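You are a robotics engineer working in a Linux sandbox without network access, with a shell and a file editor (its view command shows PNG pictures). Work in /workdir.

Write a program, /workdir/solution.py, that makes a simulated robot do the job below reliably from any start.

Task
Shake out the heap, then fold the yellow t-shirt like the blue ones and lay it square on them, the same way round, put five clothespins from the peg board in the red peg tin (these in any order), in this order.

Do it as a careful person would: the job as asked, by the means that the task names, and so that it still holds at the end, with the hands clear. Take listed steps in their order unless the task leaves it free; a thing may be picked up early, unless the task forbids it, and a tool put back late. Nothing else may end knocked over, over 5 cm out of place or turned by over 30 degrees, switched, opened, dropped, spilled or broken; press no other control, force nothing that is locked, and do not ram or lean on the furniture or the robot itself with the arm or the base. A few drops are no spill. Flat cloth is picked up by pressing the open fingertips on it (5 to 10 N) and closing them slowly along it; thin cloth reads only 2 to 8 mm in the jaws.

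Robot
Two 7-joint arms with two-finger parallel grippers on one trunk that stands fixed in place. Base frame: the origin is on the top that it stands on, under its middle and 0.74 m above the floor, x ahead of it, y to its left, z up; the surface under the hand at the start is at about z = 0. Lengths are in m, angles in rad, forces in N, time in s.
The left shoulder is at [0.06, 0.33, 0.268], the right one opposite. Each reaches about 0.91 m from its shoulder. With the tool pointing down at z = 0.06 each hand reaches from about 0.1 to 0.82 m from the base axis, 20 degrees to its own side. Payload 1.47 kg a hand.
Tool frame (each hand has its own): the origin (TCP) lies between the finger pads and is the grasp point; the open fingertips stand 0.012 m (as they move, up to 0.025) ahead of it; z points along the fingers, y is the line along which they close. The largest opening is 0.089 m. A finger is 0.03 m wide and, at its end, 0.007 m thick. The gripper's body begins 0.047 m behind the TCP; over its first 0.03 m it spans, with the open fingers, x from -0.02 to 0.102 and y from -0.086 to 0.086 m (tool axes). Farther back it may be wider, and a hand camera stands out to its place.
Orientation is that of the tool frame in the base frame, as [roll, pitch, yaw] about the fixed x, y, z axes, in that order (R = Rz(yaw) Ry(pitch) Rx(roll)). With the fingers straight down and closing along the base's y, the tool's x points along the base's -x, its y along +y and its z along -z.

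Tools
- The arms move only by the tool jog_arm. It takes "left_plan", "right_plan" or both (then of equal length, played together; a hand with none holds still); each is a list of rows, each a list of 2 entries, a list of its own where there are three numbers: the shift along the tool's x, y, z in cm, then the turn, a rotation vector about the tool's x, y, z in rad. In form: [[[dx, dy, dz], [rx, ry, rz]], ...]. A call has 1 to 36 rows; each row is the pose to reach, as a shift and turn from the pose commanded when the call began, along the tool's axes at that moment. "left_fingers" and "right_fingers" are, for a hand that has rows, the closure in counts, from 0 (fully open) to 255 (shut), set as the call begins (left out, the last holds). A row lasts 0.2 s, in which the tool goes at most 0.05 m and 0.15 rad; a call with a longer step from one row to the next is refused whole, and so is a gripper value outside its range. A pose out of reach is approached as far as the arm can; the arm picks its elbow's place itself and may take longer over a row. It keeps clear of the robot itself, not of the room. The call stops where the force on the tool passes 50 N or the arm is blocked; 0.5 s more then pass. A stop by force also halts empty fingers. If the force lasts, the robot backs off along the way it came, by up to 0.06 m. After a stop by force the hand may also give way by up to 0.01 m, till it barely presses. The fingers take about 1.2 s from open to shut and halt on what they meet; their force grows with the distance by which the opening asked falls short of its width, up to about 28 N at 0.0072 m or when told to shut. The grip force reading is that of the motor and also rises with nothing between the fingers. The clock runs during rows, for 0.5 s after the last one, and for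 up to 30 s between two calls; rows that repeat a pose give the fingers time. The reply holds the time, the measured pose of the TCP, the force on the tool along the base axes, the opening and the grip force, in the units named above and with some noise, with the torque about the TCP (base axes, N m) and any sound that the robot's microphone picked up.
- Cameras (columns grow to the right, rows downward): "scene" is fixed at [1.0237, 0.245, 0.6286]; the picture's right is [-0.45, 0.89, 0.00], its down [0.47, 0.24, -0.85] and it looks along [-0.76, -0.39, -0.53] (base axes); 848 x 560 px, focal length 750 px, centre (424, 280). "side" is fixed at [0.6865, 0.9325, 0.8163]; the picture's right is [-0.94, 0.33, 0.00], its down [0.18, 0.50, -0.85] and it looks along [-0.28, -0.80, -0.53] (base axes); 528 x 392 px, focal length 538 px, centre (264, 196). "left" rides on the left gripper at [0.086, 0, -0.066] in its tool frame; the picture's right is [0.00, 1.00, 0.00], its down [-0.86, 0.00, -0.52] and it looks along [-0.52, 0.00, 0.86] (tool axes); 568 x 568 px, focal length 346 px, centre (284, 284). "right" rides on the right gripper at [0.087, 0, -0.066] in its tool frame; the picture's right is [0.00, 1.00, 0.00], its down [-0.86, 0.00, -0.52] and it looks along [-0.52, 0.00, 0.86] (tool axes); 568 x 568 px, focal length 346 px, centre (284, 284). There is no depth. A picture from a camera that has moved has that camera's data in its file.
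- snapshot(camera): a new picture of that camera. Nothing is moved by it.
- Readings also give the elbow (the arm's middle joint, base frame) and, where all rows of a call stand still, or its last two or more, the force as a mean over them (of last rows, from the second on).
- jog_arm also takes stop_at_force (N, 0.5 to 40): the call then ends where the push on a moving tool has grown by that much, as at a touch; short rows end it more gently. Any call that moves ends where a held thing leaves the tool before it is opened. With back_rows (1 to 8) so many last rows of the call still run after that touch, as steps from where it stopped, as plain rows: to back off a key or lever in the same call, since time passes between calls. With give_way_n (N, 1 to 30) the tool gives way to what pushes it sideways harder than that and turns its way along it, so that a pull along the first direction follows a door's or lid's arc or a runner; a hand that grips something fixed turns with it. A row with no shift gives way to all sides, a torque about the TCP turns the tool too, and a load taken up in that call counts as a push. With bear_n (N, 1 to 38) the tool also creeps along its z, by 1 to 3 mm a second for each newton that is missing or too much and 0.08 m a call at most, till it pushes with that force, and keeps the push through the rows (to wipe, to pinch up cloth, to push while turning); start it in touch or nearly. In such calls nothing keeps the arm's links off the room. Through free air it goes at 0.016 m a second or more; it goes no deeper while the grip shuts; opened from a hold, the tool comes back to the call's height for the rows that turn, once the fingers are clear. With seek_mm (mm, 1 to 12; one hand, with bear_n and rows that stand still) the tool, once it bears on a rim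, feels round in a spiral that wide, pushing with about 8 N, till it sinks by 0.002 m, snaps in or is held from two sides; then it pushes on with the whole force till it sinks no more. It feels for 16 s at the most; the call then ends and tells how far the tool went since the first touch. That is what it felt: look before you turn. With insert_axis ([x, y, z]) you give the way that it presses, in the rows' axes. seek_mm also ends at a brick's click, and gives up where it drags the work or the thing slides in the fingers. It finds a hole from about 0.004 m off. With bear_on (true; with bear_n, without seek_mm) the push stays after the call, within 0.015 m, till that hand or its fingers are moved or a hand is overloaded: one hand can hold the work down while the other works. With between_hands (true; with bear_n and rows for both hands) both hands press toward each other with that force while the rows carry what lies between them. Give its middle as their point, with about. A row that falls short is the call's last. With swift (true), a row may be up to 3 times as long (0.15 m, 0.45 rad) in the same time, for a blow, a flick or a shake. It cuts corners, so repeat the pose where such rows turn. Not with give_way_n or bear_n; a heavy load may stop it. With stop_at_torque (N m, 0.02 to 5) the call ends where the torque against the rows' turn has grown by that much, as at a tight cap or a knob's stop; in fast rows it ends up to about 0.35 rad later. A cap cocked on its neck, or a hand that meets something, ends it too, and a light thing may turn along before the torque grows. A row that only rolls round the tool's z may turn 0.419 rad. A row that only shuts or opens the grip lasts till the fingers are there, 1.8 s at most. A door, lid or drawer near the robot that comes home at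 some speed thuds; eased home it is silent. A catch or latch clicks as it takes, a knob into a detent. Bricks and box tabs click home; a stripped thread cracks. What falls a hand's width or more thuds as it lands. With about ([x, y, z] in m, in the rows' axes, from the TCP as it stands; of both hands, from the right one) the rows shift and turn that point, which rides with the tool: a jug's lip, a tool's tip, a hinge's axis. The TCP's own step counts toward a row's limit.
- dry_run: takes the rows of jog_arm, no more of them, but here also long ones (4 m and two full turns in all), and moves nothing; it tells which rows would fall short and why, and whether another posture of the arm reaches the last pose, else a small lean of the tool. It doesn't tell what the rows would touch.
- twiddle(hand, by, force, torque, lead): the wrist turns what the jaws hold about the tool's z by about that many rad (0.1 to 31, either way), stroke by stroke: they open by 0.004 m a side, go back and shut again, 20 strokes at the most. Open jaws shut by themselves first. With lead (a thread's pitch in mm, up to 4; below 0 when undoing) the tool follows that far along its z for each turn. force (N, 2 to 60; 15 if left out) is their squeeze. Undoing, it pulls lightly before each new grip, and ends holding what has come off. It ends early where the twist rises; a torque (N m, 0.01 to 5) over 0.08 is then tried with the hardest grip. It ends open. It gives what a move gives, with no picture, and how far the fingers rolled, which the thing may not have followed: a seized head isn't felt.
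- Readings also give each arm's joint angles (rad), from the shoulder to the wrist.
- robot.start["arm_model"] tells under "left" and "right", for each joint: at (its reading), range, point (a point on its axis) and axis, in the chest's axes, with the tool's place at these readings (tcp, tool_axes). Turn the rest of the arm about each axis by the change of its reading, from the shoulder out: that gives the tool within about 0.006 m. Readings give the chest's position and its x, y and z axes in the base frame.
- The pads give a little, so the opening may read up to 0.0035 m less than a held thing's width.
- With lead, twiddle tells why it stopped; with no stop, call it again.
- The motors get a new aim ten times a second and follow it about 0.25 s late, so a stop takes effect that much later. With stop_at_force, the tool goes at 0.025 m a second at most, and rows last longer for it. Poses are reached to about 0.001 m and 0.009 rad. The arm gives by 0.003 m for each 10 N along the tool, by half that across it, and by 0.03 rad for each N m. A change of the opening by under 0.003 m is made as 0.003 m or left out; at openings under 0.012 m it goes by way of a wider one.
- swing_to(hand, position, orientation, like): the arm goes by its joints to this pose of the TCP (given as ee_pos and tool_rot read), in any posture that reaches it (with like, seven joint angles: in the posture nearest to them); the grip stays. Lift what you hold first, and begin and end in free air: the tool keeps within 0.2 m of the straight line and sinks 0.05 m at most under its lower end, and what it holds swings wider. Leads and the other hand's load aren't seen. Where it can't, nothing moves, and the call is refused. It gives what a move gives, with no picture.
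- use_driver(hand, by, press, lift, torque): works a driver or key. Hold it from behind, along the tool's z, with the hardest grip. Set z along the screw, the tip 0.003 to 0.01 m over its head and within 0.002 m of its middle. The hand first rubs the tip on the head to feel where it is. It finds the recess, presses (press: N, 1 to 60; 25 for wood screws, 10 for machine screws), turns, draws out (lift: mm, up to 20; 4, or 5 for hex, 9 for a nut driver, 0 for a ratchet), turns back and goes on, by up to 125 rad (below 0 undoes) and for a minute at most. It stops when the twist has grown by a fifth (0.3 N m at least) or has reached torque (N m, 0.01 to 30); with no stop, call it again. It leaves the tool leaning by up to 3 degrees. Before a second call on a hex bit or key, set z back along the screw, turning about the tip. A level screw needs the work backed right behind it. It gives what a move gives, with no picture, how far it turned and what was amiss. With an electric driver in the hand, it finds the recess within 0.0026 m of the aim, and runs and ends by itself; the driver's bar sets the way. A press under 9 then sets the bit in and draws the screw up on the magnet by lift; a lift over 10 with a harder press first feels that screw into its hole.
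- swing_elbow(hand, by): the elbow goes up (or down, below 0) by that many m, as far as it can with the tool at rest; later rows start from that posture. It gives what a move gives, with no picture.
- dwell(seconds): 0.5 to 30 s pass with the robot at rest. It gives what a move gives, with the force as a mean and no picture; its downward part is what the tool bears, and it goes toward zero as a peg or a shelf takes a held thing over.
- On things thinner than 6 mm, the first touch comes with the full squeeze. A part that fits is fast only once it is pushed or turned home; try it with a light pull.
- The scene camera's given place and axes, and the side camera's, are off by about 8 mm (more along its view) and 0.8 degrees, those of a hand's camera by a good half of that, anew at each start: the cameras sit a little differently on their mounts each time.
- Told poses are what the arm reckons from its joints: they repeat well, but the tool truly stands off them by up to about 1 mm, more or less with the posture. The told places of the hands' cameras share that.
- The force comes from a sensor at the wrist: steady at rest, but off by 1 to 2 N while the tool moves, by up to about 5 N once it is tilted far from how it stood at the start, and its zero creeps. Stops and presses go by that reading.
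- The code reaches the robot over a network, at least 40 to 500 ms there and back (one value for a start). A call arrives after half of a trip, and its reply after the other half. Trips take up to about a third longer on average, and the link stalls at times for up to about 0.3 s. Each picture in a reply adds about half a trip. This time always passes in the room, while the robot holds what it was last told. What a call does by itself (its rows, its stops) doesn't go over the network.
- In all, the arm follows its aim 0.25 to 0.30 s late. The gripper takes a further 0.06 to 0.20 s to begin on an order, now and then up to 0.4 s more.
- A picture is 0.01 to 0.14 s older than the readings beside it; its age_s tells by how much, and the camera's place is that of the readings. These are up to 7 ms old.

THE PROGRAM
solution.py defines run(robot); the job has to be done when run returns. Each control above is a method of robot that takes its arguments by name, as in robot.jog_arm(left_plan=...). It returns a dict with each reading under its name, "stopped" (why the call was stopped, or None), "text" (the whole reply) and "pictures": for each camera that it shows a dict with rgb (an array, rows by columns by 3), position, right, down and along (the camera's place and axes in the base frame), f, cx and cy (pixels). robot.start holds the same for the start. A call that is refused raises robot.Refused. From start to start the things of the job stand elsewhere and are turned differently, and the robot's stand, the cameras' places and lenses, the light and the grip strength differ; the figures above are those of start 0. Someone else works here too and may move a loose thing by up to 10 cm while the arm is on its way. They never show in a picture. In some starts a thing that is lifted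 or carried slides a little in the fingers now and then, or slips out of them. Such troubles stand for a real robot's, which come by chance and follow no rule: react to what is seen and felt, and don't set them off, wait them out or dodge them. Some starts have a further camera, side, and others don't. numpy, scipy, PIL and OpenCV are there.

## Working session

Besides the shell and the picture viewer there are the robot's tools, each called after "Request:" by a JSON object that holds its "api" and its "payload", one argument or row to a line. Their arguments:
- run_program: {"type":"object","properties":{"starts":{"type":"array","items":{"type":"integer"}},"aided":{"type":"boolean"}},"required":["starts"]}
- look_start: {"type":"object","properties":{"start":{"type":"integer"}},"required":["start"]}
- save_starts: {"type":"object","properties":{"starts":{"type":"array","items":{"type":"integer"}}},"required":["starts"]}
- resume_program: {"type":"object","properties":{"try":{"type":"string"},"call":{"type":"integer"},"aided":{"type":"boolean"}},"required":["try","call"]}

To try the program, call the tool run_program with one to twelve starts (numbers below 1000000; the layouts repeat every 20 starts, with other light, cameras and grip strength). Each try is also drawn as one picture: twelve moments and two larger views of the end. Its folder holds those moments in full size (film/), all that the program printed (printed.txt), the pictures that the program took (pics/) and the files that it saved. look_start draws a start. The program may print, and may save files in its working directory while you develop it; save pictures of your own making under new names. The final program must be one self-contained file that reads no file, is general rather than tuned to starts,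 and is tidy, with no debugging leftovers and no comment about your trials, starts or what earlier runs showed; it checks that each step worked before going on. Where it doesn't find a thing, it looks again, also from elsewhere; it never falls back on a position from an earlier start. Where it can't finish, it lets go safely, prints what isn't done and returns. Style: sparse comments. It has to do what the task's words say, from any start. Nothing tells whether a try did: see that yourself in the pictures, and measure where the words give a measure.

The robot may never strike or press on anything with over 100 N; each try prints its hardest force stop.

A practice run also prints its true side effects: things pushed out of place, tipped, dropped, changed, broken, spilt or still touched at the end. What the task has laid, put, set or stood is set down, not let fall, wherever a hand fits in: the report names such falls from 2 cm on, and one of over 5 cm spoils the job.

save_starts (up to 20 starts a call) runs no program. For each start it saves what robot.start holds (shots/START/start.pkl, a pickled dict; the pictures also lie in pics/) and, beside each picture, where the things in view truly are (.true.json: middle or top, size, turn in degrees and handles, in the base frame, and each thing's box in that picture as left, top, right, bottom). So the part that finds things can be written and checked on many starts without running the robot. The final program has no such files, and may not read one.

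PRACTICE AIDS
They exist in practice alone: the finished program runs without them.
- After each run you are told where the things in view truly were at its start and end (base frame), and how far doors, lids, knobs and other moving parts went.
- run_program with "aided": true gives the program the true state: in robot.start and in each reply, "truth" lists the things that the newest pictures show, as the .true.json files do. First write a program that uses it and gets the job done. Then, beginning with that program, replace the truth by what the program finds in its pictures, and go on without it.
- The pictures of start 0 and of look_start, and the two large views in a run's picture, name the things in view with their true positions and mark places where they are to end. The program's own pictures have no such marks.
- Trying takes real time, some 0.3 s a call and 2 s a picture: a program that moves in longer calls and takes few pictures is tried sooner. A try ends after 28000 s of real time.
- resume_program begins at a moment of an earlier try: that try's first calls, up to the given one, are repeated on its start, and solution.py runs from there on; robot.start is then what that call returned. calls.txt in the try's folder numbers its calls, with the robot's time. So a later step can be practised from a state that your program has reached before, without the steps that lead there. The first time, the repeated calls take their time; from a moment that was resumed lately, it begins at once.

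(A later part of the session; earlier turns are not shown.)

View /workdir/tmp/a.png

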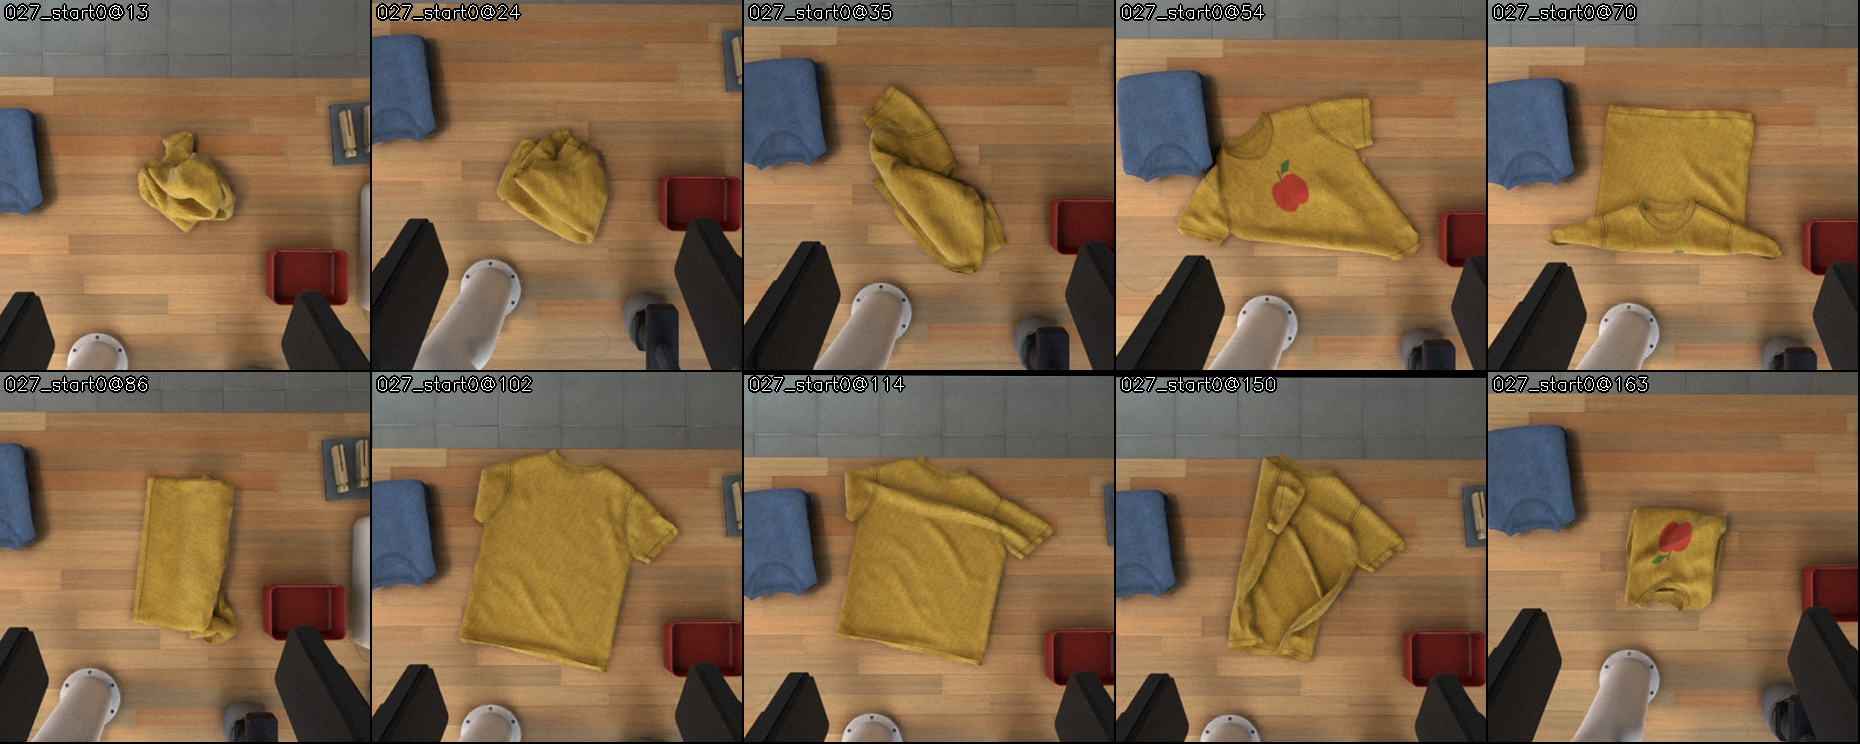

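```bash
cd /workdir/dev && wc -l base.py kin.py see.py model.py find.py job.py peg.py main.py mp.py dbg.py && cat base.py kin.py main.py mp.py dbg.py mk.sh
```

```text
  244 base.py
   38 kin.py
  181 see.py
   94 model.py
  195 find.py
  486 job.py
  117 peg.py
   22 main.py
   13 mp.py
   56 dbg.py
 1446 total
"""Shake out and fold the yellow t-shirt, lay it on the blue pile, then put the clothespins in the tin."""
import time  # DBG
from types import SimpleNamespace

import cv2
import numpy as np
from scipy import ndimage as ndi
from scipy.spatial.transform import Rotation as Rot

HANDS = ("left", "right")
DOWN = np.diag([1.0, -1.0, -1.0])
WIDE, WRIST = 0.0888, 0.247
LEANS = [0] + [0.05 * k * s for k in range(1, 25) for s in (1, -1)]
PILE_TOP, TIN_TOP, TIN_FLOOR, BOARD_TOP, PEG = 0.042, 0.05, 0.004, 0.008, 0.016


class Mishap(Exception):
    """A step did not go as planned."""


def rot(v):
    return Rot.from_rotvec(v).as_matrix()


def rz(a):
    return rot([0, 0, a])


def turn2(a):
    return np.array([[np.cos(a), -np.sin(a)], [np.sin(a), np.cos(a)]])


def wrap(a):
    return (a + np.pi) % (2 * np.pi) - np.pi


def norm(v):
    return np.linalg.norm(v, axis=-1)


def unit(v):
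    return np.asarray(v, float) / max(norm(v), 1e-9)


def heading(v):
    return np.arctan2(v[1], v[0])


def tilt(angle, toward):
    return rot([angle * np.sin(toward), -angle * np.cos(toward), 0])


def down(yaw=0.0, pitch=0.0):
    """Fingers down with the camera on the side given by yaw, then swung by pitch toward that side."""
    return tilt(pitch, yaw) @ rz(yaw) @ DOWN


def split(R):
    """A tool rotation as its yaw and the rotation vector of its lean."""
    axis = np.cross([0, 0, -1.0], R[:, 2])
    lean = unit(axis) * np.arctan2(norm(axis), -R[2, 2])
    return heading(rot(-lean) @ R[:, 0]), lean


def tip(opening):
    """How far the fingertips stand ahead of the TCP."""
    return 0.025 - 0.013 * (opening / WIDE) ** 2


def over(xy, z, yaw=0.0):
    """The tool pose at which the hand camera looks straight down from this place."""
    R = down(yaw, 0.546)
    return np.r_[xy, z] - R @ [0.086, 0, -0.066], R


def project(pic, P):
    d = np.asarray(P, float) - pic["position"]
    z = d @ pic["along"]
    return np.stack([pic["cx"] + pic["f"] * (d @ pic["right"]) / z, pic["cy"] + pic["f"] * (d @ pic["down"]) / z], -1)


class Bot:
    """The two arms, moved by absolute poses."""

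    def __init__(self, robot):
        self.robot, self.last = robot, robot.start
        self.cmd = {h: self.pose(h) for h in HANDS}
        self.arm = {h: Arm(robot.start, h) for h in HANDS}
        self.base = {h: self.arm[h].pts[0] for h in HANDS}
        self.asked = {h: self.opening(h) for h in HANDS}
        self.offset = {}

    def pose(self, h):
        return np.array(self.last[h + "_ee_pos"], float), Rot.from_euler("xyz", self.last[h + "_tool_rot"]).as_matrix()

    def opening(self, h):
        return self.last[h + "_opening"]

    def holds(self, h):
        return self.asked[h] == 0 and self.opening(h) > 0.001

    def force(self, h):
        return np.array(self.last[h + "_wrist_force"], float)

    def push(self, h):
        return -self.force(h) @ self.cmd[h][1][:, 2]

    def azimuth(self, h, p, R=DOWN):
        return heading(np.asarray(p)[:2] - WRIST * R[:2, 2] - self.base[h][:2])

    def shifted(self, h, shift):
        """The present pose moved by shift, leaning otherwise if reach demands it."""
        p, R = self.cmd[h]
        leans = (tilt(angle, self.azimuth(h, p)) @ R for angle in LEANS[:13])
        return p + shift, next((Q for Q in leans if self.reaches(h, p + shift, Q)), R)

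    def above(self, h, z):
        return self.shifted(h, [0, 0, z - self.cmd[h][0][2]]) if self.cmd[h][0][2] < z else self.cmd[h]

    def tips_at(self, h, xy, z, yaw, opening=0.0, level=False, pitch=0.0):
        """The pose with the fingertips at xy, z that leans no more than reach demands; level keeps both tips at one height."""
        toward, R0 = yaw if level else self.azimuth(h, xy), down(yaw, pitch)
        for angle in LEANS + [0]:
            R = tilt(angle, toward) @ R0
            p = np.r_[xy, z + 0.015 * abs(R[2, 0])] - tip(opening) * R[:, 2]
            if self.reaches(h, p, R):
                break
        return p, R

    def reaches(self, h, p, R):
        w = p - WRIST * R[:, 2] - self.base[h]
        return 0.195 < norm(w - 0.076 * unit(w - (w @ R[:, 2]) * R[:, 2])) < 0.625 and norm(w[:2]) > 0.16

    def play(self, paths, fingers=None, **kw):
        """paths: for each hand a list of (position, rotation), one a row. fingers: the opening for each hand."""
        n = max(len(p) for p in paths.values())
        for s in range(0, n, 36):
            args, goal = dict(kw), {}
            for h, path in paths.items():
                path = (list(path) + [path[-1]] * (n - len(path)))[s:s + 36]
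                p0, R0 = self.cmd[h]
                args[h + "_plan"] = [[(R0.T @ (p - p0) * 100).tolist(), Rot.from_matrix(R0.T @ R).as_rotvec().tolist()] for p, R in path]
                goal[h] = path[-1]
                if fingers and h in fingers and s == 0:
                    args[h + "_fingers"] = max(0, int(255 * (1 - fingers[h] / WIDE)))
                    self.asked[h] = fingers[h]
            try:
                self.last = self.robot.jog_arm(**args)
            except self.robot.Refused as refusal:
                raise Mishap(f"a move was refused: {refusal}")
            stopped, short = self.last["stopped"], False
            for h, (q, Q) in goal.items():
                p, R = self.pose(h)
                exact = not stopped and "bear_n" not in kw and norm(p - q) < 0.003 and Rot.from_matrix(R.T @ Q).magnitude() < 0.03
                self.cmd[h] = (q, Q) if exact else (p, R)
                short |= norm(p - q) > 0.05
            if stopped and "stop_at_force" in kw:
                break
            if stopped or short:
                raise Mishap(stopped or "a move fell short")

    def rows(self, h, start, goal, n):
        """n poses from start to goal, turning the way that the wrist allows."""
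        (p0, R0), (p1, R1) = start, goal
        (y0, l0), (y1, l1) = split(R0), split(R1)
        a0, a1 = self.azimuth(h, p0, R0), self.azimuth(h, p1, R1)
        if start is self.cmd[h]:
            a0 += self.last[h + "_joint angles"][6] * (0.5 if h == "left" else -0.5)
        y0 = a0 + wrap(y0 - a0)
        y1 = y0 + wrap(y1 - y0) if abs(wrap(y1 - y0)) < 0.35 else a1 + wrap(y1 - a1)
        return [(p0 + (p1 - p0) * t, rot(l0 + (l1 - l0) * t) @ rz(y0 + (y1 - y0) * t) @ DOWN) for t in np.arange(1, n + 1) / n]

    def go(self, ways, step=0.048, fingers=None, hold=0, **kw):
        """Straight through waypoints, as many for each hand; step is the length of a row."""
        turn = 0.14
        if step > 0.05:
            kw["swift"], turn = True, 0.36
        paths, at = {h: [] for h in ways}, dict(self.cmd)
        for goals in zip(*ways.values()):
            n = 1
            for h, goal in zip(ways, goals):
                Rs = [at[h][1]] + [R for _, R in self.rows(h, at[h], goal, 8)]
                angle = 8 * max(Rot.from_matrix(A.T @ B).magnitude() for A, B in zip(Rs, Rs[1:]))
                n = max(n, int(np.ceil(max(norm(goal[0] - at[h][0]) / step, angle / turn))))
            for h, goal in zip(ways, goals):
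                paths[h] += self.rows(h, at[h], goal, n)
                at[h] = goal
        self.play({h: p + p[-1:] * hold for h, p in paths.items()}, fingers, **kw)

    def set_fingers(self, hands, opening):
        self.play({h: [self.cmd[h]] for h in hands}, {h: opening for h in hands})

    def bear(self, hands, force):
        """Press on what lies just below; gives the reading at which that force stands."""
        level = float(np.clip(force + np.mean([self.zero[h] for h in hands]), 1, 20))
        for _ in range(5):
            self.play({h: [self.cmd[h]] * 3 for h in hands}, bear_n=level)
            if all(self.push(h) > level - 0.35 * force for h in hands):
                break
        return level

    def tare(self):
        self.zero = {h: self.push(h) for h in HANDS}

    def swing(self, h, pose):
        """Go to a pose by the joints, into the posture with the elbow up."""
        p, R = pose
        az, sign = self.azimuth(h, p, R), -1 if h == "left" else 1
        q = self.arm[h].ik(p, R, [sign * az, 0, 0, 1.7, 0, 1.4, np.clip(sign * wrap(az - split(R)[0]), -2.9, 2.9)])
        try:
            self.last = self.robot.swing_to(hand=h, position=p.tolist(), orientation=Rot.from_matrix(R).as_euler("xyz").tolist(), like=q.tolist())
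        except self.robot.Refused:
            return
        self.cmd[h] = self.pose(h)

    def snap(self, camera):
        pic = dict(self.robot.snapshot(camera=camera)["pictures"][camera])
        if camera in HANDS:
            pic["fingers"] = finger_mask(pic, *self.pose(camera), self.opening(camera))
        if camera in self.offset:
            pic["position"] = pic["position"] - np.r_[turn2(heading(pic["right"])) @ self.offset[camera], 0]
        return pic

    def view(self, h, xy, z, yaw=0.0):
        self.go({h: [self.above(h, 0.13), over(xy, z, yaw)]}, step=0.12, fingers={} if self.holds(h) else {h: WIDE}, hold=1)
        pic = self.snap(h)
        self.raise_elbow(h)
        return pic

    def at_ease(self, h):
        q = self.last[h + "_joint angles"]
        return q[1] > -1.6 and abs(q[2]) < 1.15 and q[3] > 0.6

    def raise_elbow(self, h):
        if not self.at_ease(h) and not self.holds(h):
            self.swing(h, self.cmd[h])

    def calibrate(self, h, xy, z, turn):
        """Two views from one place, turned about the vertical, show how the camera is off."""
        turned, plain = self.view(h, xy, z, turn), self.view(h, xy, z)
        offset = camera_offset(plain, turned)
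        self.offset[h] = self.offset.get(h, 0) + turn2(-heading(plain["right"])) @ offset
        log('offset', h, offset)  # DBG
        return turned
class Arm:
    """Forward and inverse kinematics from the robot's own arm model."""

    def __init__(self, start, h):
        start = start if 'arm_model' in start else MODEL  # DBG
        m = start["arm_model"][h]
        C, c = np.array(start["chest axes"]).T, np.array(start["chest position"])
        self.at = np.array(m["at"])
        self.lo, self.hi = np.array(m["range"]).T
        self.pts = np.array(m["point"]) @ C.T + c
        self.axes = np.array(m["axis"]) @ C.T
        self.axes /= np.linalg.norm(self.axes, axis=1)[:, None]
        self.tcp = C @ m["tcp"] + c
        self.R = Rot.from_matrix(C @ np.array(m["tool_axes"]).T).as_matrix()
        self.K = [np.cross(np.eye(3), a) for a in self.axes]

    def fk(self, q):
        R, t, pts, axes = np.eye(3), np.zeros(3), [], []
        for p, a, K, d in zip(self.pts, self.axes, self.K, q - self.at):
            pts.append(R @ p + t)
            axes.append(R @ a)
            Q = np.eye(3) + np.sin(d) * K + (1 - np.cos(d)) * K @ K
            t = t + R @ (p - Q @ p)
            R = R @ Q
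        return R @ self.tcp + t, R @ self.R, np.array(pts), np.array(axes)

    def ik(self, p, R, q):
        q = np.array(q, float)
        for _ in range(60):
            p0, R0, pts, axes = self.fk(q)
            e = np.r_[p - p0, 0.3 * Rot.from_matrix(R @ R0.T).as_rotvec()]
            J = np.vstack([np.cross(axes, p - pts).T, 0.3 * axes.T])
            Ji = J.T @ np.linalg.inv(J @ J.T + 1e-4 * np.eye(6))
            dq = Ji @ e - (np.eye(7) - Ji @ J) @ (q * [0, 0, 0.5, 0, 0.1, 0, 0])
            q = np.clip(q + dq / max(1, np.abs(dq).max() / 0.4), self.lo + 0.03, self.hi - 0.03)
            if np.abs(dq).max() < 2e-3:
                break
        return q


P = dict(Ws=-0.005, Wh=0.003, dv=0.01, sv=0.1, hv=0.04, top=0.234, hin=0.028, slant=0.15, wide=0.004, fan=0.25, turn=-0.035, lead=[-0.006, 0.008], tries=16)


def run(robot):
    robot = Log(robot)  # DBG
    bot = Bot(robot)
    hands = Hands(bot)
    stacker = Stacker(hands)
    hands.survey()
    pile = stacker.find_pile()
    for ease in (0,):
        try:
            cloth, frame = Spreader(hands).run()
            log('FOLD')  # DBG
            Folder(hands, pile).run(cloth, frame)
            stacker.run(frame, ease)
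            break
        except Mishap as mishap:
            log('redo', mishap)  # DBG
            hands.let_go()
P = {}


def run(robot):
    robot = Log(robot)  # DBG
    bot = Bot(robot)
    hands = Hands(bot)
    try:
        hands.survey()
        Pegger(bot).run()
        bot.go({"right": [bot.above("right", 0.14), PARK]}, step=0.1)
    except Mishap as mishap:
        print(mishap)
MODEL = {'arm_model': {'left': {'at': [0.70023, -0.29915, 0.11676, 1.93208, 0.03456, 1.50744, -2.33263], 'range': [[-3.05433, 3.05433], [-2.02458, 2.05949], [-3.05433, 3.05433], [-0.05236, 3.15905], [-3.05433, 3.05433], [-1.65806, 3.10669], [-3.05433, 3.05433]], 'point': [[0.06, 0.33, 0.0], [0.06, 0.33, 0.0], [-0.006, 0.3856, 0.28], [0.0281, 0.3489, 0.2954], [0.2654, 0.096, 0.3508], [0.2654, 0.096, 0.3508], [0.3178, 0.041, 0.2537]], 'axis': [[0.0, 0.0, -1.0], [0.6443, 0.7647, 0.0], [0.2254, -0.1899, -0.9556], [0.7251, 0.6878, 0.0343], [-0.6884, 0.7225, 0.064], [0.724, 0.6898, -0.0001], [0.0006, -0.0004, 1.0]], 'slides': [False, False, False, False, False, False, False], 'tcp': [0.3177, 0.041, 0.1039], 'tool_axes': [[-1.0, 0.0007, 0.0006], [0.0007, 1.0, 0.0004], [-0.0006, 0.0004, -1.0]]}, 'right': {'at': [1.21876, -0.91857, -0.6737, 2.25758, -0.52081, 1.66539, -2.42863], 'range': [[-3.05433, 3.05433], [-2.02458, 2.05949], [-3.05433, 3.05433], [-0.05236, 3.15905], [-3.05433, 3.05433], [-1.65806, 3.10669], [-3.05433, 3.05433]], 'point': [[0.06, -0.33, 0.0], [0.06, -0.33, 0.0], [-0.0203, -0.5486, 0.1779], [0.019, -0.5365, 0.2105], [0.2974, -0.347, 0.3101], [0.2974, -0.347, 0.3101], [0.3549, -0.2972, 0.2131]], 'axis': [[0.0, 0.0, 1.0], [-0.9387, 0.3448, 0.0], [-0.2741, -0.746, 0.6069], [-0.603, 0.6249, 0.4959], [0.7531, 0.6509, 0.0955], [-0.654, 0.7565, 0.0006], [0.0004, 0.0012, -1.0]], 'slides':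 [False, False, False, False, False, False, False], 'tcp': [0.3549, -0.297, 0.0633], 'tool_axes': [[-1.0, 0.0001, -0.0004], [0.0001, 1.0, 0.0012], [0.0004, 0.0012, -1.0]]}}, 'chest axes': [[1.0, -0.0002, 0.0], [0.0002, 1.0, 0.0], [0.0, 0.0, 1.0]], 'chest position': [-0.0001, 0.0001, 0.2681]}
np.set_printoptions(precision=3, suppress=True, linewidth=220)


def log(*a):
    with open('log.txt', 'a') as f:
        print(*[str(v).replace('np.float64', '').replace('np.float32', '').replace('array', '') for v in a], file=f)


class Log:
    def __init__(self, robot):
        self._r, self.start, self.Refused, self._t0, self._n = robot, robot.start, robot.Refused, time.time(), 0
        self.truth = robot.start.get('truth', [])
        Log.me = self

    def __getattr__(self, name):
        fn = getattr(self._r, name)

        def call(**kw):
            try:
                r = fn(**kw)
            except self.Refused as e:
                self._n += 1
                log('REFUSED', name, e)
                raise
            self._n += 1
            self.truth = r.get('truth', self.truth)
            s = f"[{self._n}] {name} real={time.time() - self._t0:.0f} t={r.get('time_s')} "
            s += ' '.join(f'{k}={len(v) if k.endswith("plan") else v}' for k, v in kw.items() if k not in ('position', 'orientation', 'like', 'about'))
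            if r.get('stopped'):
                s += ' STOP:' + str(r['stopped'])
            for h in HANDS:
                if (h + '_plan' in kw or kw.get('hand') == h) and h + '_ee_pos' in r:
                    s += f"\n      {h[0]} p={r[h + '_ee_pos']} o={r[h + '_opening']} F={r[h + '_wrist_force']} q={r[h + '_joint angles']} ez={r[h + '_elbow'][2]}"
            extra = [l for l in r['text'].split('\n') if not l.startswith(('left_', 'right_', 'chest', 'time_s', 'taken', 'left joints', 'right joints'))]
            if extra:
                s += '\n      ' + ' | '.join(extra)
            log(s)
            return r
        return call

    def tee(self):
        return next((t for t in self.truth if 'yellow' in t['name']), None)


def tee():
    t = Log.me.tee()
    return '' if t is None else f"\n   TRUE c={t['centre']} own={t['own_corners']} neck={t['neck']} top={t['top_z']} corners={t['corners']}"
def true(name, near=(0, 0)):
    ts = [t for t in Log.me.truth if t['name'] == name]
    if not ts:
        return ''
    t = min(ts, key=lambda t: norm(np.array(t.get('centre', t.get('top', [9, 9]))[:2]) - near))
    return f"TRUE {t.get('centre')} {t.get('yaw', '')}"


#!/bin/bash
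cd /workdir/dev; cat base.py kin.py see.py model.py find.py dbg.py job.py peg.py "$@" > ../solution.py; python3 -m py_compile ../solution.py; date
```

```bash
cd /workdir/dev && sed -n 1,420p job.py
```

```text
LOOK, HANG, HANG_Z = np.array([0.35, 0.18]), np.array([0.45, 0.17]), 0.54
PARK, REST = (np.array([0.28, -0.3, 0.3]), down(0.2)), (np.array([0.3, 0.33, 0.32]), down())
SIDE = {"left": -1, "right": 1}


class Hands:
    """Looking at the shirt, pinching it and letting it go."""

    def __init__(self, bot):
        self.bot = bot
        self.room = Room([bot.base[h][:2] for h in HANDS] + [np.zeros(2)])

    def survey(self):
        b = self.bot
        b.go({"left": [([0.4, 0.16, 0.4], down())], "right": [([0.4, -0.25, 0.35], down(0.3))]}, step=0.09)
        self.home()
        self.room.update(b.calibrate("left", LOOK + [0.05, 0], 0.58, -np.pi / 2))

    def home(self):
        self.bot.swing("right", PARK)
        self.bot.swing("left", over(LOOK, 0.6))

    def picture(self, xy=LOOK, z=0.6):
        b = self.bot
        for _ in range(2):
            try:
                b.go({"left": [b.above("left", 0.13), over(xy, z)], "right": [b.above("right", 0.13), PARK]}, step=0.12, fingers={h: WIDE for h in HANDS}, hold=1)
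                break
            except Mishap as mishap:
                log('MISHAP picture', mishap)  # DBG
                self.home()
        pic = b.snap("left")
        self.room.update(pic)
        for h in HANDS:
            b.raise_elbow(h)
        return pic

    def look(self, xy=LOOK, z=0.004):
        places, best = [xy, [0.45, 0.42], [0.45, -0.02]], None
        for _ in range(3):
            cloth = Cloth(self.picture(places.pop(0)), z)
            if cloth.found and (cloth.whole or best is not None):
                return cloth if best is None or cloth.area > best.area else best
            if cloth.found:
                best = cloth
                places.insert(0, np.clip(cloth.centre - [0.06, 0], [0.3, -0.02], [0.5, 0.5]))
        if best is None:
            raise Mishap("the yellow shirt is not in view")
        return best

    def crowding(self, pose, opening):
        """How deep the hand, in this pose, would stand in other things or in the table."""
        p, R = pose
        rings = ((tip(opening), 0.008), (0.0, 0.017), (-0.024, 0.026))
        fingers = [[x, s * (opening / 2 + out), z] for z, out in rings for x in (-0.017, 0.017) for s in (1, -1)]
        body = [[x, s * y, -0.047] for x, y in ((-0.02, 0.086), (0.02, 0.086), (0.06, 0.04), (0.102, 0.04)) for s in (1, -1)]
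        pts = p + np.array(fingers + body) @ R.T
        depth = np.minimum(0.006 - sample(self.room.to_thing, pts), TIN_TOP + 0.005 - pts[:, 2])
        return max(0, depth.max(), 0.015 - pts[len(fingers):, 2].min(), 0.08 - sample(self.room.posts, pts).min(),
                   -sample(self.room.to_edge, pts[:4]).min())

    def grip(self, h, edge, inward, inset=0.038, width=0.045, extra=None, twists=(0, 0.5, -0.5, 1.0, -1.0, np.pi / 2), pitch=0.0):
        """The best way to pinch the cloth at a point of its edge. The inner finger stays put while the other gathers."""
        b, options = self.bot, []
        for twist in twists:
            axis = turn2(twist) @ inward
            for deeper in (0, 0.012, 0.025, 0.04):
                xy = edge + (max(inset - width / 2, 0.018 * abs(np.sin(twist))) + deeper) * inward
                shift = axis * width / 2 * np.cos(twist)
                az = b.azimuth(h, xy)
                for s in (1, -1):
                    yaw = az + wrap(heading(axis) + s * np.pi / 2 - az)
                    pose = b.tips_at(h, xy, 0.003, yaw, width, True, pitch)
                    g = SimpleNamespace(h=h, xy=xy, shift=shift, at=xy + shift, axis=axis, inward=inward, yaw=yaw, width=width, pitch=pitch, twist=twist)
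                    g.cost = (0.25 * abs(twist) + 15 * deeper + 0.7 * norm(split(pose[1])[1]) + 0.05 * abs(yaw - az) + 4 * max(0, abs(yaw - az) - 2.3)
                              + 300 * self.crowding(pose, width) + 5 * (not b.reaches(h, *pose)) + (extra(g) if extra else 0))
                    options.append(g)
        return min(options, key=lambda g: g.cost)

    def pinch(self, *grips, z=0.01, force=7):
        b, hands = self.bot, [g.h for g in grips]
        log('pinch', [(g.h, g.xy, round(g.yaw, 2), round(g.twist, 2), round(g.cost, 2)) for g in grips])  # DBG
        if max(g.cost for g in grips) > 3:
            raise Mishap("no room to pinch the shirt there")
        spot = lambda g, height: b.tips_at(g.h, g.xy, height, g.yaw, g.width, True, g.pitch)
        b.go({g.h: [b.above(g.h, 0.12), spot(g, 0.11), spot(g, z + 0.05)] for g in grips}, step=0.1, fingers={g.h: g.width for g in grips}, hold=1)
        b.tare()
        b.go({g.h: [spot(g, z)] for g in grips}, step=0.03)
        level = b.bear(hands, force)
        b.play({g.h: [(b.cmd[g.h][0] + np.r_[g.shift, 0] * t, b.cmd[g.h][1]) for t in (0.4, 0.8, 1, 1)] for g in grips}, {h: 0 for h in hands}, bear_n=level)
        if not all(b.holds(h) for h in hands):
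            raise Mishap("the pinch caught no cloth")

    def release(self, sweeps, opening=0.026, length=0.036):
        """Open a little and brush the gathered cloth out; sweeps gives each hand's direction."""
        b, ways = self.bot, {}
        b.set_fingers(sweeps, opening)
        for h, d in sweeps.items():
            shifts = [np.r_[d * length * t, -0.002] for t in (1, 0.6, 0.3)]
            shift = next((s for s in shifts if self.crowding(b.shifted(h, s), opening) == 0), np.zeros(3))
            ways[h] = [b.shifted(h, shift), b.shifted(h, shift + [0, 0, 0.04])]
        b.go(ways, step=0.025)

    def let_go(self):
        """After a mishap: lower what is still held, open, and rise."""
        b = self.bot
        for _ in range(3):
            try:
                high = [h for h in HANDS if b.holds(h) and b.cmd[h][0][2] > 0.15]
                if len(high) == 1:
                    h, other = high[0], HANDS[high[0] == "left"]
                    clear = PARK if other == "right" else over([0.42, 0.5], 0.5)
                    b.go({other: [b.above(other, 0.13), clear]}, step=0.09, fingers={other: 0.04})
                    b.go({h: [b.tips_at(h, [0.52, 0.17], b.cmd[h][0][2], 0.0), b.tips_at(h, [0.27, 0.14], 0.07, 0.0)]})
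                elif high:
                    b.go({h: [(np.r_[b.cmd[h][0][:2], 0.12], b.cmd[h][1])] for h in high})
                shut = [h for h in HANDS if b.asked[h] < 0.02]
                if shut:
                    b.set_fingers(shut, 0.03)
                b.go({h: [b.above(h, 0.16)] for h in HANDS})
                break
            except Mishap:
                b.asked = {h: 0.01 for h in HANDS}
        if not all(b.at_ease(h) for h in HANDS):
            self.home()


class Spreader:
    """From a heap to a shirt that lies flat on its chest, its collar away from the robot."""

    def __init__(self, hands):
        self.hands, self.bot, self.room = hands, hands.bot, hands.room
        self.rng = np.random.default_rng(0)

    def run(self):
        last, laid, relaid, hems = None, None, 0, 0
        for _ in range(P["tries"]):
            try:
                cloth = self.hands.look()
                fit = Fit(cloth, flat=True)
                flat = fit.score > 0.8 and cloth.area > 0.112
                log('flatfit', round(fit.score, 3))  # DBG
                fit = fit if flat else Fit(cloth)
                known = fit.score > 0.83 and cloth.area > 0.066
                hem = (laid and not flat and cloth.hem(*laid, r=0.06)) or ((known or flat) and cloth.hem(*fit.keys[:2], r=0.06 if flat else 0.04))
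                corners = [cloth.corner(k, unit(k - cloth.centre), 0.05) for k in fit.keys[::-1]] if known else [None] * 4
                ends, face_up = cloth.ends(), area(cloth.motif) > 0.0006
                log('STATE', last, 'flat', flat, 'score', round(fit.score, 2), 'area', round(cloth.area, 3), 'hem', hem, 'corners', corners, 'len', round(norm(ends[0] - ends[1]), 3), 'up', face_up, tee())  # DBG
                before, last, laid = last, None, None
                if flat and hem and not face_up and fit.up[0] > 0.7:
                    frame = shirt_frame(cloth, fit)
                    sleeves = min(k * frame.uv(sleeve_tip(cloth, frame, k))[0] for k in (-1, 1))
                    if self.squarely_laid(frame, hem, relaid):
                        if sleeves > (0.185 - 0.005 * relaid if before == "stretch" else 0.228):
                            return cloth, frame
                        if sleeves > 0.175 - 0.005 * relaid and before != "stretch":
                            last = "stretch"
                            self.stretch_sleeves(cloth, frame)
                            continue
                    relaid += 1
                hems = hems + 1 if hem and hems < 5 else 0
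                if hems:
                    laid = self.by_hem(cloth, *hem, face_up if flat else None)
                elif all(c is not None for c in corners[:2]) and norm(corners[0] - corners[1]) > 0.26 and before != "sleeves":
                    last = "sleeves"
                    self.by_ends(cloth, *corners[:2])
                elif before == "tip" and norm(ends[0] - ends[1]) > 0.42:
                    last = "ends"
                    self.by_ends(cloth, *ends)
                else:
                    far = [max(ends, key=lambda p: p[0])] if before == "tip" else []
                    self.by_tip(cloth, far + [c for c in corners if c is not None] + cloth.tips())
                    last = "tip"
            except Mishap as mishap:
                log('MISHAP', mishap)  # DBG
                self.hands.let_go()
        raise Mishap("the shirt could not be spread out")

    def squarely_laid(self, frame, hem, relaid):
        reach, slack = norm(frame.xy(0.075, 0.37) - self.bot.base["right"][:2]), 0.005 * relaid
        log('ready', 'hem', round(norm(hem[0] - hem[1]), 3), 'length', round(frame.l, 3), 'width', round(frame.w, 3), 'reach', round(reach, 3))  # DBG
        return frame.l > 0.395 - slack and frame.w > 0.3 - slack and norm(hem[0] - hem[1]) > 0.29 - slack and reach < 0.73

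    def stretch_sleeves(self, cloth, frame):
        """Draw both sleeves outward till the shirt is taut between them."""
        b, tips = self.bot, {h: sleeve_tip(cloth, frame, k) for h, k in SIDE.items()}
        log('sleeves', [frame.uv(p) for p in tips.values()])  # DBG
        grips = [self.hands.grip(h, tips[h], unit(0.25 * frame.v - k * frame.u), inset=0.02, width=0.04) for h, k in SIDE.items()]
        self.hands.pinch(*grips)
        b.go({h: [b.shifted(h, np.r_[0.005 * frame.v, 0.022])] for h in HANDS}, step=0.025)
        out = lambda h, d: b.shifted(h, np.r_[d * (SIDE[h] * frame.u + 0.15 * frame.v), 0])
        lack = np.array([max(0.262 - k * frame.uv(tips[h])[0], 0.01) for h, k in SIDE.items()])
        room = np.array([next((d for d in np.arange(0, 0.1, 0.005) if self.hands.crowding(out(h, d + 0.005), 0.02)), 0.1) for h in HANDS])
        b.go({h: [out(h, d)] for h, d in zip(HANDS, np.minimum(lack + np.maximum(lack - room, 0)[::-1], room))}, step=0.005, stop_at_force=3)
        log('check stretch', lack, room, [frame.uv(b.cmd[h][0]) for h in HANDS], [b.force(h) for h in HANDS], [b.opening(h) for h in HANDS])  # DBG
        b.go({h: [b.shifted(h, np.r_[-k * 0.008 * frame.u, -0.013])] for h, k in SIDE.items()})
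        self.hands.release({h: k * frame.u for h, k in SIDE.items()}, length=0.03)

    def site(self, shape, span, turns, reach=(), best=0.0, room=0.05):
        """Where to lay a shape, given from the line between the hands, with the most room round it."""
        x, y, a = (m.reshape(-1, 1, 1) for m in np.meshgrid(np.arange(0.16, 0.46, 0.01), np.arange(0.0, 0.36, 0.01), turns))
        o, v, u = np.dstack([x, y]), np.dstack([np.cos(a), np.sin(a)]), np.dstack([np.sin(a), -np.cos(a)])
        at = lambda pts: o + np.array(pts)[:, :1] * u + np.array(pts)[:, 1:] * v
        rim = np.vstack([shape + (np.roll(shape, 1, 0) - shape) * t for t in (0, 0.25, 0.5, 0.75)])
        grips = at([[s * span / 2, 0] for s in (-1, 1)])
        clear = np.min([sample(self.room.to_thing, at(rim)).min(1), sample(self.room.to_thing, at(rim * [1, 1.08])).min(1) + 0.02,
                        sample(self.room.to_edge, at(rim)).min(1) + 0.03, sample(self.room.to_thing, grips).min(1) - 0.045], 0)
        score = np.minimum(clear, room) - 0.02 * abs(a.ravel() - best) - np.maximum(0.19 - np.minimum(sample(self.room.posts, grips), norm(grips) - 0.035).min(1), 0)
        score -= 0.01 * norm(at([shape.mean(0)])[:, 0] - HANG)
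        for h, point in reach:
            r = norm(at([point])[:, 0] - self.bot.base[h][:2])
            score -= 0.25 * np.maximum(0.23 - r, 0) + 0.6 * np.maximum(r - 0.67, 0)
        k = np.argmax(score)
        log('site', o[k, 0], round(a[k, 0, 0], 2), 'clear', round(clear[k], 3), 'score', round(score[k], 3))  # DBG
        return Box(o[k, 0], v[k, 0], 0, 0)

    def shake(self, hands):
        b = self.bot
        b.play({h: [(b.cmd[h][0] - [0, 0, drop], b.cmd[h][1]) for drop in (0.1, 0.1, 0, 0) * 2] for h in hands}, swift=True)

    def by_tip(self, cloth, tips):
        """Lift by one corner, shake, and lay the shirt out as a rope, whose two ends are true corners."""
        b, h = self.bot, "left"
        grips = [self.hands.grip(h, p, cloth.inward(p)) for p in tips[:6] or [cloth.edge[0]]]
        g = min(enumerate(grips), key=lambda kg: kg[1].cost + 0.2 * kg[0] + self.rng.uniform(0, 0.3) + 3 * (kg[1].xy[1] < -0.08))[1]
        self.hands.pinch(g)
        shape = np.array([[0.03, -0.03], [0.09, 0.25], [0.08, 0.5], [-0.08, 0.5], [-0.09, 0.25], [-0.03, -0.03]])
        site = self.site(shape, 0, np.arange(-0.4, 0.6, 0.1), [(h, (0, 0)), (h, (0, 0.5))], best=0.3, room=0.07)
        yaw = site.yaw + np.pi / 2 * np.sign(g.yaw - b.azimuth(h, g.xy))
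        b.go({h: [b.above(h, 0.2), b.tips_at(h, [0.55, 0.2], 0.65, yaw)]}, step=0.08)
        self.shake([h])
        if not b.holds(h):
            raise Mishap("the shirt slipped")
        b.go({h: [b.tips_at(h, site.xy(0, 0.56), 0.53, yaw), b.tips_at(h, site.xy(0, 0.28), 0.28, yaw), b.tips_at(h, site.c, 0.02, yaw)]}, step=0.06)
        self.hands.release({h: -site.v})

    def hang(self, points, inwards, hem=False):
        """Pinch two points, lift them, draw the cloth between them taut and shake it."""
        b = self.bot
        order = (0, 1) if (points[0] - points[1]) @ [0.6, 1] > 0 else (1, 0)
        (p, q), inwards = [points[k] for k in order], [inwards[k] for k in order]
        a0, grips = heading(p - q) - np.pi / 2, []
        for h, here, there, inward in zip(HANDS, (p, q), (q, p), inwards):
            def aloft(g, toward=unit(there - here)):
                return g.yaw - a0 + (0 if hem else wrap(heading(toward) - heading(g.inward)))

            def extra(g, toward=unit(there - here)):
                facing = max(turn2(g.yaw)[:, 0] @ toward, SIDE[g.h] * np.sin(aloft(g)))
                strain = 2 * max(0, abs(aloft(g) - b.azimuth(g.h, HANG - [0.15, SIDE[g.h] * 0.17])) - 2.2)
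                return strain + (-0.1 * facing if hem else 2 * max(0, facing - 0.4) * (norm(p - q) < 0.38))

            grips.append(self.hands.grip(h, here, inward, inset=0.028 if hem else 0.038, extra=extra))
            grips[-1].aloft = aloft(grips[-1])
        self.hands.pinch(*grips)
        self.grips, self.span = grips, norm(grips[0].at - grips[1].at) - 0.015
        mid = (grips[0].at + grips[1].at) / 2
        lift = {g.h: [b.tips_at(g.h, g.at, 0.11, g.yaw)] for g in grips}
        rest = self.path([((mid + HANG) / 2, a0 / 2, 0.36), (HANG, 0, HANG_Z)])
        b.go({h: lift[h] + rest[h] for h in HANDS}, step=0.07, hold=2)
        pull = lambda: (b.force("right")[1] - b.force("left")[1]) / 2
        slack = pull()
        while pull() - slack < 1.5:
            self.span += 0.022
            if self.span > 0.54 or not all(b.holds(h) for h in HANDS):
                raise Mishap("the shirt slipped")
            b.go(self.path([(HANG, 0, HANG_Z)]), hold=2)
        log('stretched', round(self.span, 3), round(pull() - slack, 2), 'slack', round(slack, 2), 'from', round(norm(grips[0].at - grips[1].at), 3))  # DBG
        self.span -= (pull() - slack - 0.8) / 200
        b.go(self.path([(HANG, 0, HANG_Z)]))
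        self.shake(HANDS)
        return -a0

    def path(self, stations):
        return {g.h: [self.bot.tips_at(g.h, xy - turn2(a)[:, 1] * SIDE[g.h] * self.span / 2, z, g.aloft + a) for xy, a, z in stations] for g in self.grips}

    def lay(self, site, stations, sweep=None):
        self.bot.go(self.path([(site.xy(0, v), site.yaw, z) for v, z in stations]), step=0.055)
        self.hands.release({h: SIDE[h] * site.u if sweep is None else sweep * site.v for h in HANDS})

    def by_ends(self, cloth, p, q):
        self.hang((p, q), (cloth.inward(p), cloth.inward(q)))
        w = self.span / 2
        shape = np.array([[w + 0.03, -0.02], [w + 0.03, 0.03], [0.17, 0.1], [0.17, 0.33]])
        reach = [("left", (-w, 0)), ("right", (w, 0)), ("right", (0.15, 0.3))]
        self.lay(self.site(np.vstack([shape, shape[::-1] * [-1, 1]]), self.span, np.arange(-0.5, 0.21, 0.07), reach), [(0.44, 0.39), (0.22, 0.2), (0, 0.016)])

    def by_hem(self, cloth, p, q, face_up):
        """Lay the shirt out from its hem. If its chest would end on top, set the hem down crosswise for the hands to change places."""
        along = unit(q - p)
        inward = np.array([along[1], -along[0]])
        inward *= np.sign(inward @ (cloth.centre - p))
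        turned = self.hang((p + 0.018 * along, q - 0.018 * along), (inward, inward), hem=True)
        w = self.span / 2
        reach = [("left", (-w, 0)), ("right", (w, 0))]
        if motif_shows(self.bot.snap("scene"), HANG, HANG_Z) if face_up is None else face_up == ((turn2(turned) @ inward)[0] > 0):
            shape = np.array([[0.19, 0.04], [0.22, -0.22], [-0.22, -0.22], [-0.19, 0.04]])
            site = self.site(shape, self.span, [1.45, 1.57], reach, best=1.5)
            self.lay(site, [(-0.11, 0.44), (-0.14, 0.17), (0, 0.016)], 1)
            return site.xy(-0.155, 0.02), site.xy(0.155, 0.02)
        site = self.site(SHAPE - [0, 0.02], self.span, np.arange(-0.45, 0.21, 0.05), reach + [("right", (0.075, 0.35))], best=-0.1)
        # Trailing the shoulders outward first swings the sleeves to the side that ends on top.
        self.lay(site, [(0.17, 0.46), (0.44, 0.17), (0.47, 0.45), (0.24, 0.23), (0, 0.016)], -1)
        return site.xy(-0.155, -0.01), site.xy(0.155, -0.01)


class Folder:
    """Folds the flat shirt: both sides in, then the collar half over the hem half."""

    def __init__(self, hands, pile):
        self.hands, self.bot, self.pile = hands, hands.bot, pile

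    def run(self, cloth, frame):
        for k in (-1, 1):
            cloth = self.fold_side(cloth, frame, k)
        for attempt in range(3):
            try:
                return self.fold_in_half(cloth, frame, attempt)
            except Mishap as mishap:
                log('MISHAP', mishap)  # DBG
                self.hands.let_go()
                cloth = self.hands.look()
                if attempt == 2 or np.ptp(frame.uv(cloth.edge)[:, 1]) < 0.37:
                    raise

    def fold_side(self, cloth, frame, k):
        half = self.pile.w / 2
        level = frame.uv(sleeve_tip(cloth, frame, k))[1]
        for sleeve in (False, True):
            for _ in range(3):
                edge = sleeve_tip(cloth, frame, k) if sleeve else waist(cloth, frame, k)
                u, v = frame.uv(edge)
                log('side', k, sleeve, round(u, 3), round(v, 3))  # DBG
                if k * u < half + 0.028:
                    break
                land = frame.xy(2 * k * (half + P['Ws']) - u, max(v, level) + P['dv']) if sleeve else frame.xy(2 * k * (half + P['Wh']) - u, v)
                try:
                    self.fold_over(edge, land, -k * frame.u, 0.022 if sleeve else 0.016)
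                except Mishap as mishap:
                    log('MISHAP', mishap)  # DBG
                    self.hands.let_go()
                cloth = self.hands.look()
            else:
                raise Mishap("a side of the shirt would not fold")
        return cloth

    def fold_over(self, edge, land, inward, low):
        b, h = self.bot, "left"
        g = self.hands.grip(h, edge, inward, inset=0.028, width=0.042)
        self.hands.pinch(g)
        p = g.at
        q = land + (p - edge) - 2 * ((p - edge) @ inward) * inward
        rise = 0.45 * norm(q - p)
        b.go({h: [b.tips_at(h, p + (q - p) * t, z, g.yaw, level=True) for t, z in ((0.05, 0.02), (0.4, max(rise, 0.025)), (0.6, max(rise + 0.005, 0.025)), (1, low))]}, step=0.035)
        self.hands.release({h: inward * (abs(g.twist) < 0.6)})

    def fold_in_half(self, cloth, frame, misses):
        b, grips, ways = self.bot, [], {}
        u, v = frame.uv(cloth.edge).T
        log('strip', [(round(u[abs(v - t) < 0.004].min(), 3), round(u[abs(v - t) < 0.004].max(), 3)) for t in np.arange(0.03, 0.37, 0.04)], tee())  # DBG
        ends = [frame.xy(np.mean([np.median(u[(abs(v - t) < 0.05) & (k * u > 0.03)]) for k in (1, -1)]), t) for t in (0.08, 0.32)]
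        strip = Box(ends[0], ends[1] - ends[0], 0, 0)
        u, v = strip.uv(cloth.edge).T
        collar = np.percentile(v[(abs(u) < 0.07) & (v > 0.2)], 90)
        line = collar - P['top']
        shoulder = lambda across: v[abs(u - across) < 0.005].max(initial=0)
        half = next((w for w in np.arange(0.074, 0.06, -0.003) if min(shoulder(k * (w + 0.008)) for k in (1, -1)) > collar - 0.04), 0.06)
        log('half', round(half, 3), 'collar', round(collar, 3), 'hem', round(v.min(), 3), 'shoulders', [round(shoulder(k * half), 3) for k in (-1, 1)])  # DBG
        for h, k in SIDE.items():
            inward = turn2(-k * P['slant']) @ -strip.v
            outward = lambda g: 9 * (turn2(g.yaw)[:, 0] @ strip.u * k < 0) - 4 * max(0, abs(g.yaw - b.azimuth(h, g.xy)) - 2.3)
            edge = strip.xy(k * half, np.clip(shoulder(k * half), collar - 0.035, collar))
            grips.append(self.hands.grip(h, edge, inward, inset=P['hin'] + 0.01 * misses, width=0.045 + 0.008 * misses, extra=outward, twists=(0,), pitch=-0.2))
        apart = lambda h, xy, z, yaw: b.tips_at(h, xy + SIDE[h] * 0.1 * strip.u, z, yaw)
        b.go({g.h: [apart(g.h, g.xy - 0.05 * strip.v, 0.18, g.yaw)] for g in grips}, step=0.1)
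        self.hands.pinch(*grips, z=0.014, force=10 if misses else 7)
        for g in grips:
            su, sv = strip.uv(g.at)
            land, rise = strip.xy(su + SIDE[g.h] * P['wide'], 2 * line - sv), 0.9 * (sv - line)
            az = b.azimuth(g.h, land - 0.04 * strip.v)
            g.land, g.end = land, np.clip(g.yaw + 2 * SIDE[g.h] * P['slant'], az - 2.9, az + 2.9)
            ways[g.h] = [b.tips_at(g.h, g.at + (land - g.at) * t, z, g.yaw + (g.end - g.yaw) * t, pitch=g.pitch) for t, z in ((0.03, 0.025), (0.42, rise), (0.55, rise), (1, 0.026))]
        b.go(ways, step=0.033)
        self.hands.release({h: unit(P['fan'] * k * strip.u - strip.v) for h, k in SIDE.items()}, opening=0.03)
        b.go({g.h: [b.above(g.h, 0.13), apart(g.h, g.land + 0.1 * strip.v, 0.22, g.end)] for g in grips}, step=0.09)


class Stacker:
    """Slides the folded shirt to a corner of the pile and draws it up onto the pile by its own leading corner."""
    LAG = 0.165

    def __init__(self, hands):
        self.hands, self.bot, self.pile = hands, hands.bot, None

    def find_pile(self):
        xy = self.pile.c if self.pile else np.array([0.5, 0.45])
        for other in ([0.4, 0.3], [0.5, 0.1], [0.35, 0.55], [0.5, 0.45]):
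            pic = self.hands.picture(xy, 0.56)
            pile, mask = find_pile(pic), blue_mask(pic)[0]
            if pile and norm(pile.c - xy) < 0.06:
                log('pile', pile.c, round(np.degrees(pile.yaw), 1), round(pile.w, 3), round(pile.l, 3))  # DBG
                self.pile = pile
                return pile
            xy = GRID[mask].mean(0) if mask.any() else other
        raise Mishap("the blue pile was not found")

    def packet(self, xy, like, z=0.018):
        cloth = self.hands.look([max(xy[0], 0.35), xy[1]], z)
        box = Box.snug(cloth.pts, like)
        outer = Box.round(cloth.mask, like)  # DBG
        log('packet', box.c, round(np.degrees(box.yaw), 1), 'size', round(box.w, 3), round(box.l, 3), 'outer', round(outer.w, 3), round(outer.l, 3), 'fill', round(cloth.area / box.w / box.l, 3), 'out', round(box.gap(cloth.edge).max(), 3), 'motif', round(area(cloth.motif), 4), box.uv(GRID[cloth.motif].mean(0)), tee())  # DBG
        return cloth, box

    def berth(self, pile, packet):
        """Where the packet should lie before it is drawn up."""
        u = (pile.w + packet.w) / 2 + 0.03
        for v in np.arange(-u * packet.l / packet.w, -0.1, 0.005):
            box = Box(pile.xy(u, v), pile.v, packet.w, packet.l)
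            if box.gap(self.bot.base["left"]) > 0.08 and norm(box.xy(0, 0.025) - self.bot.base["left"][:2]) > 0.21:
```

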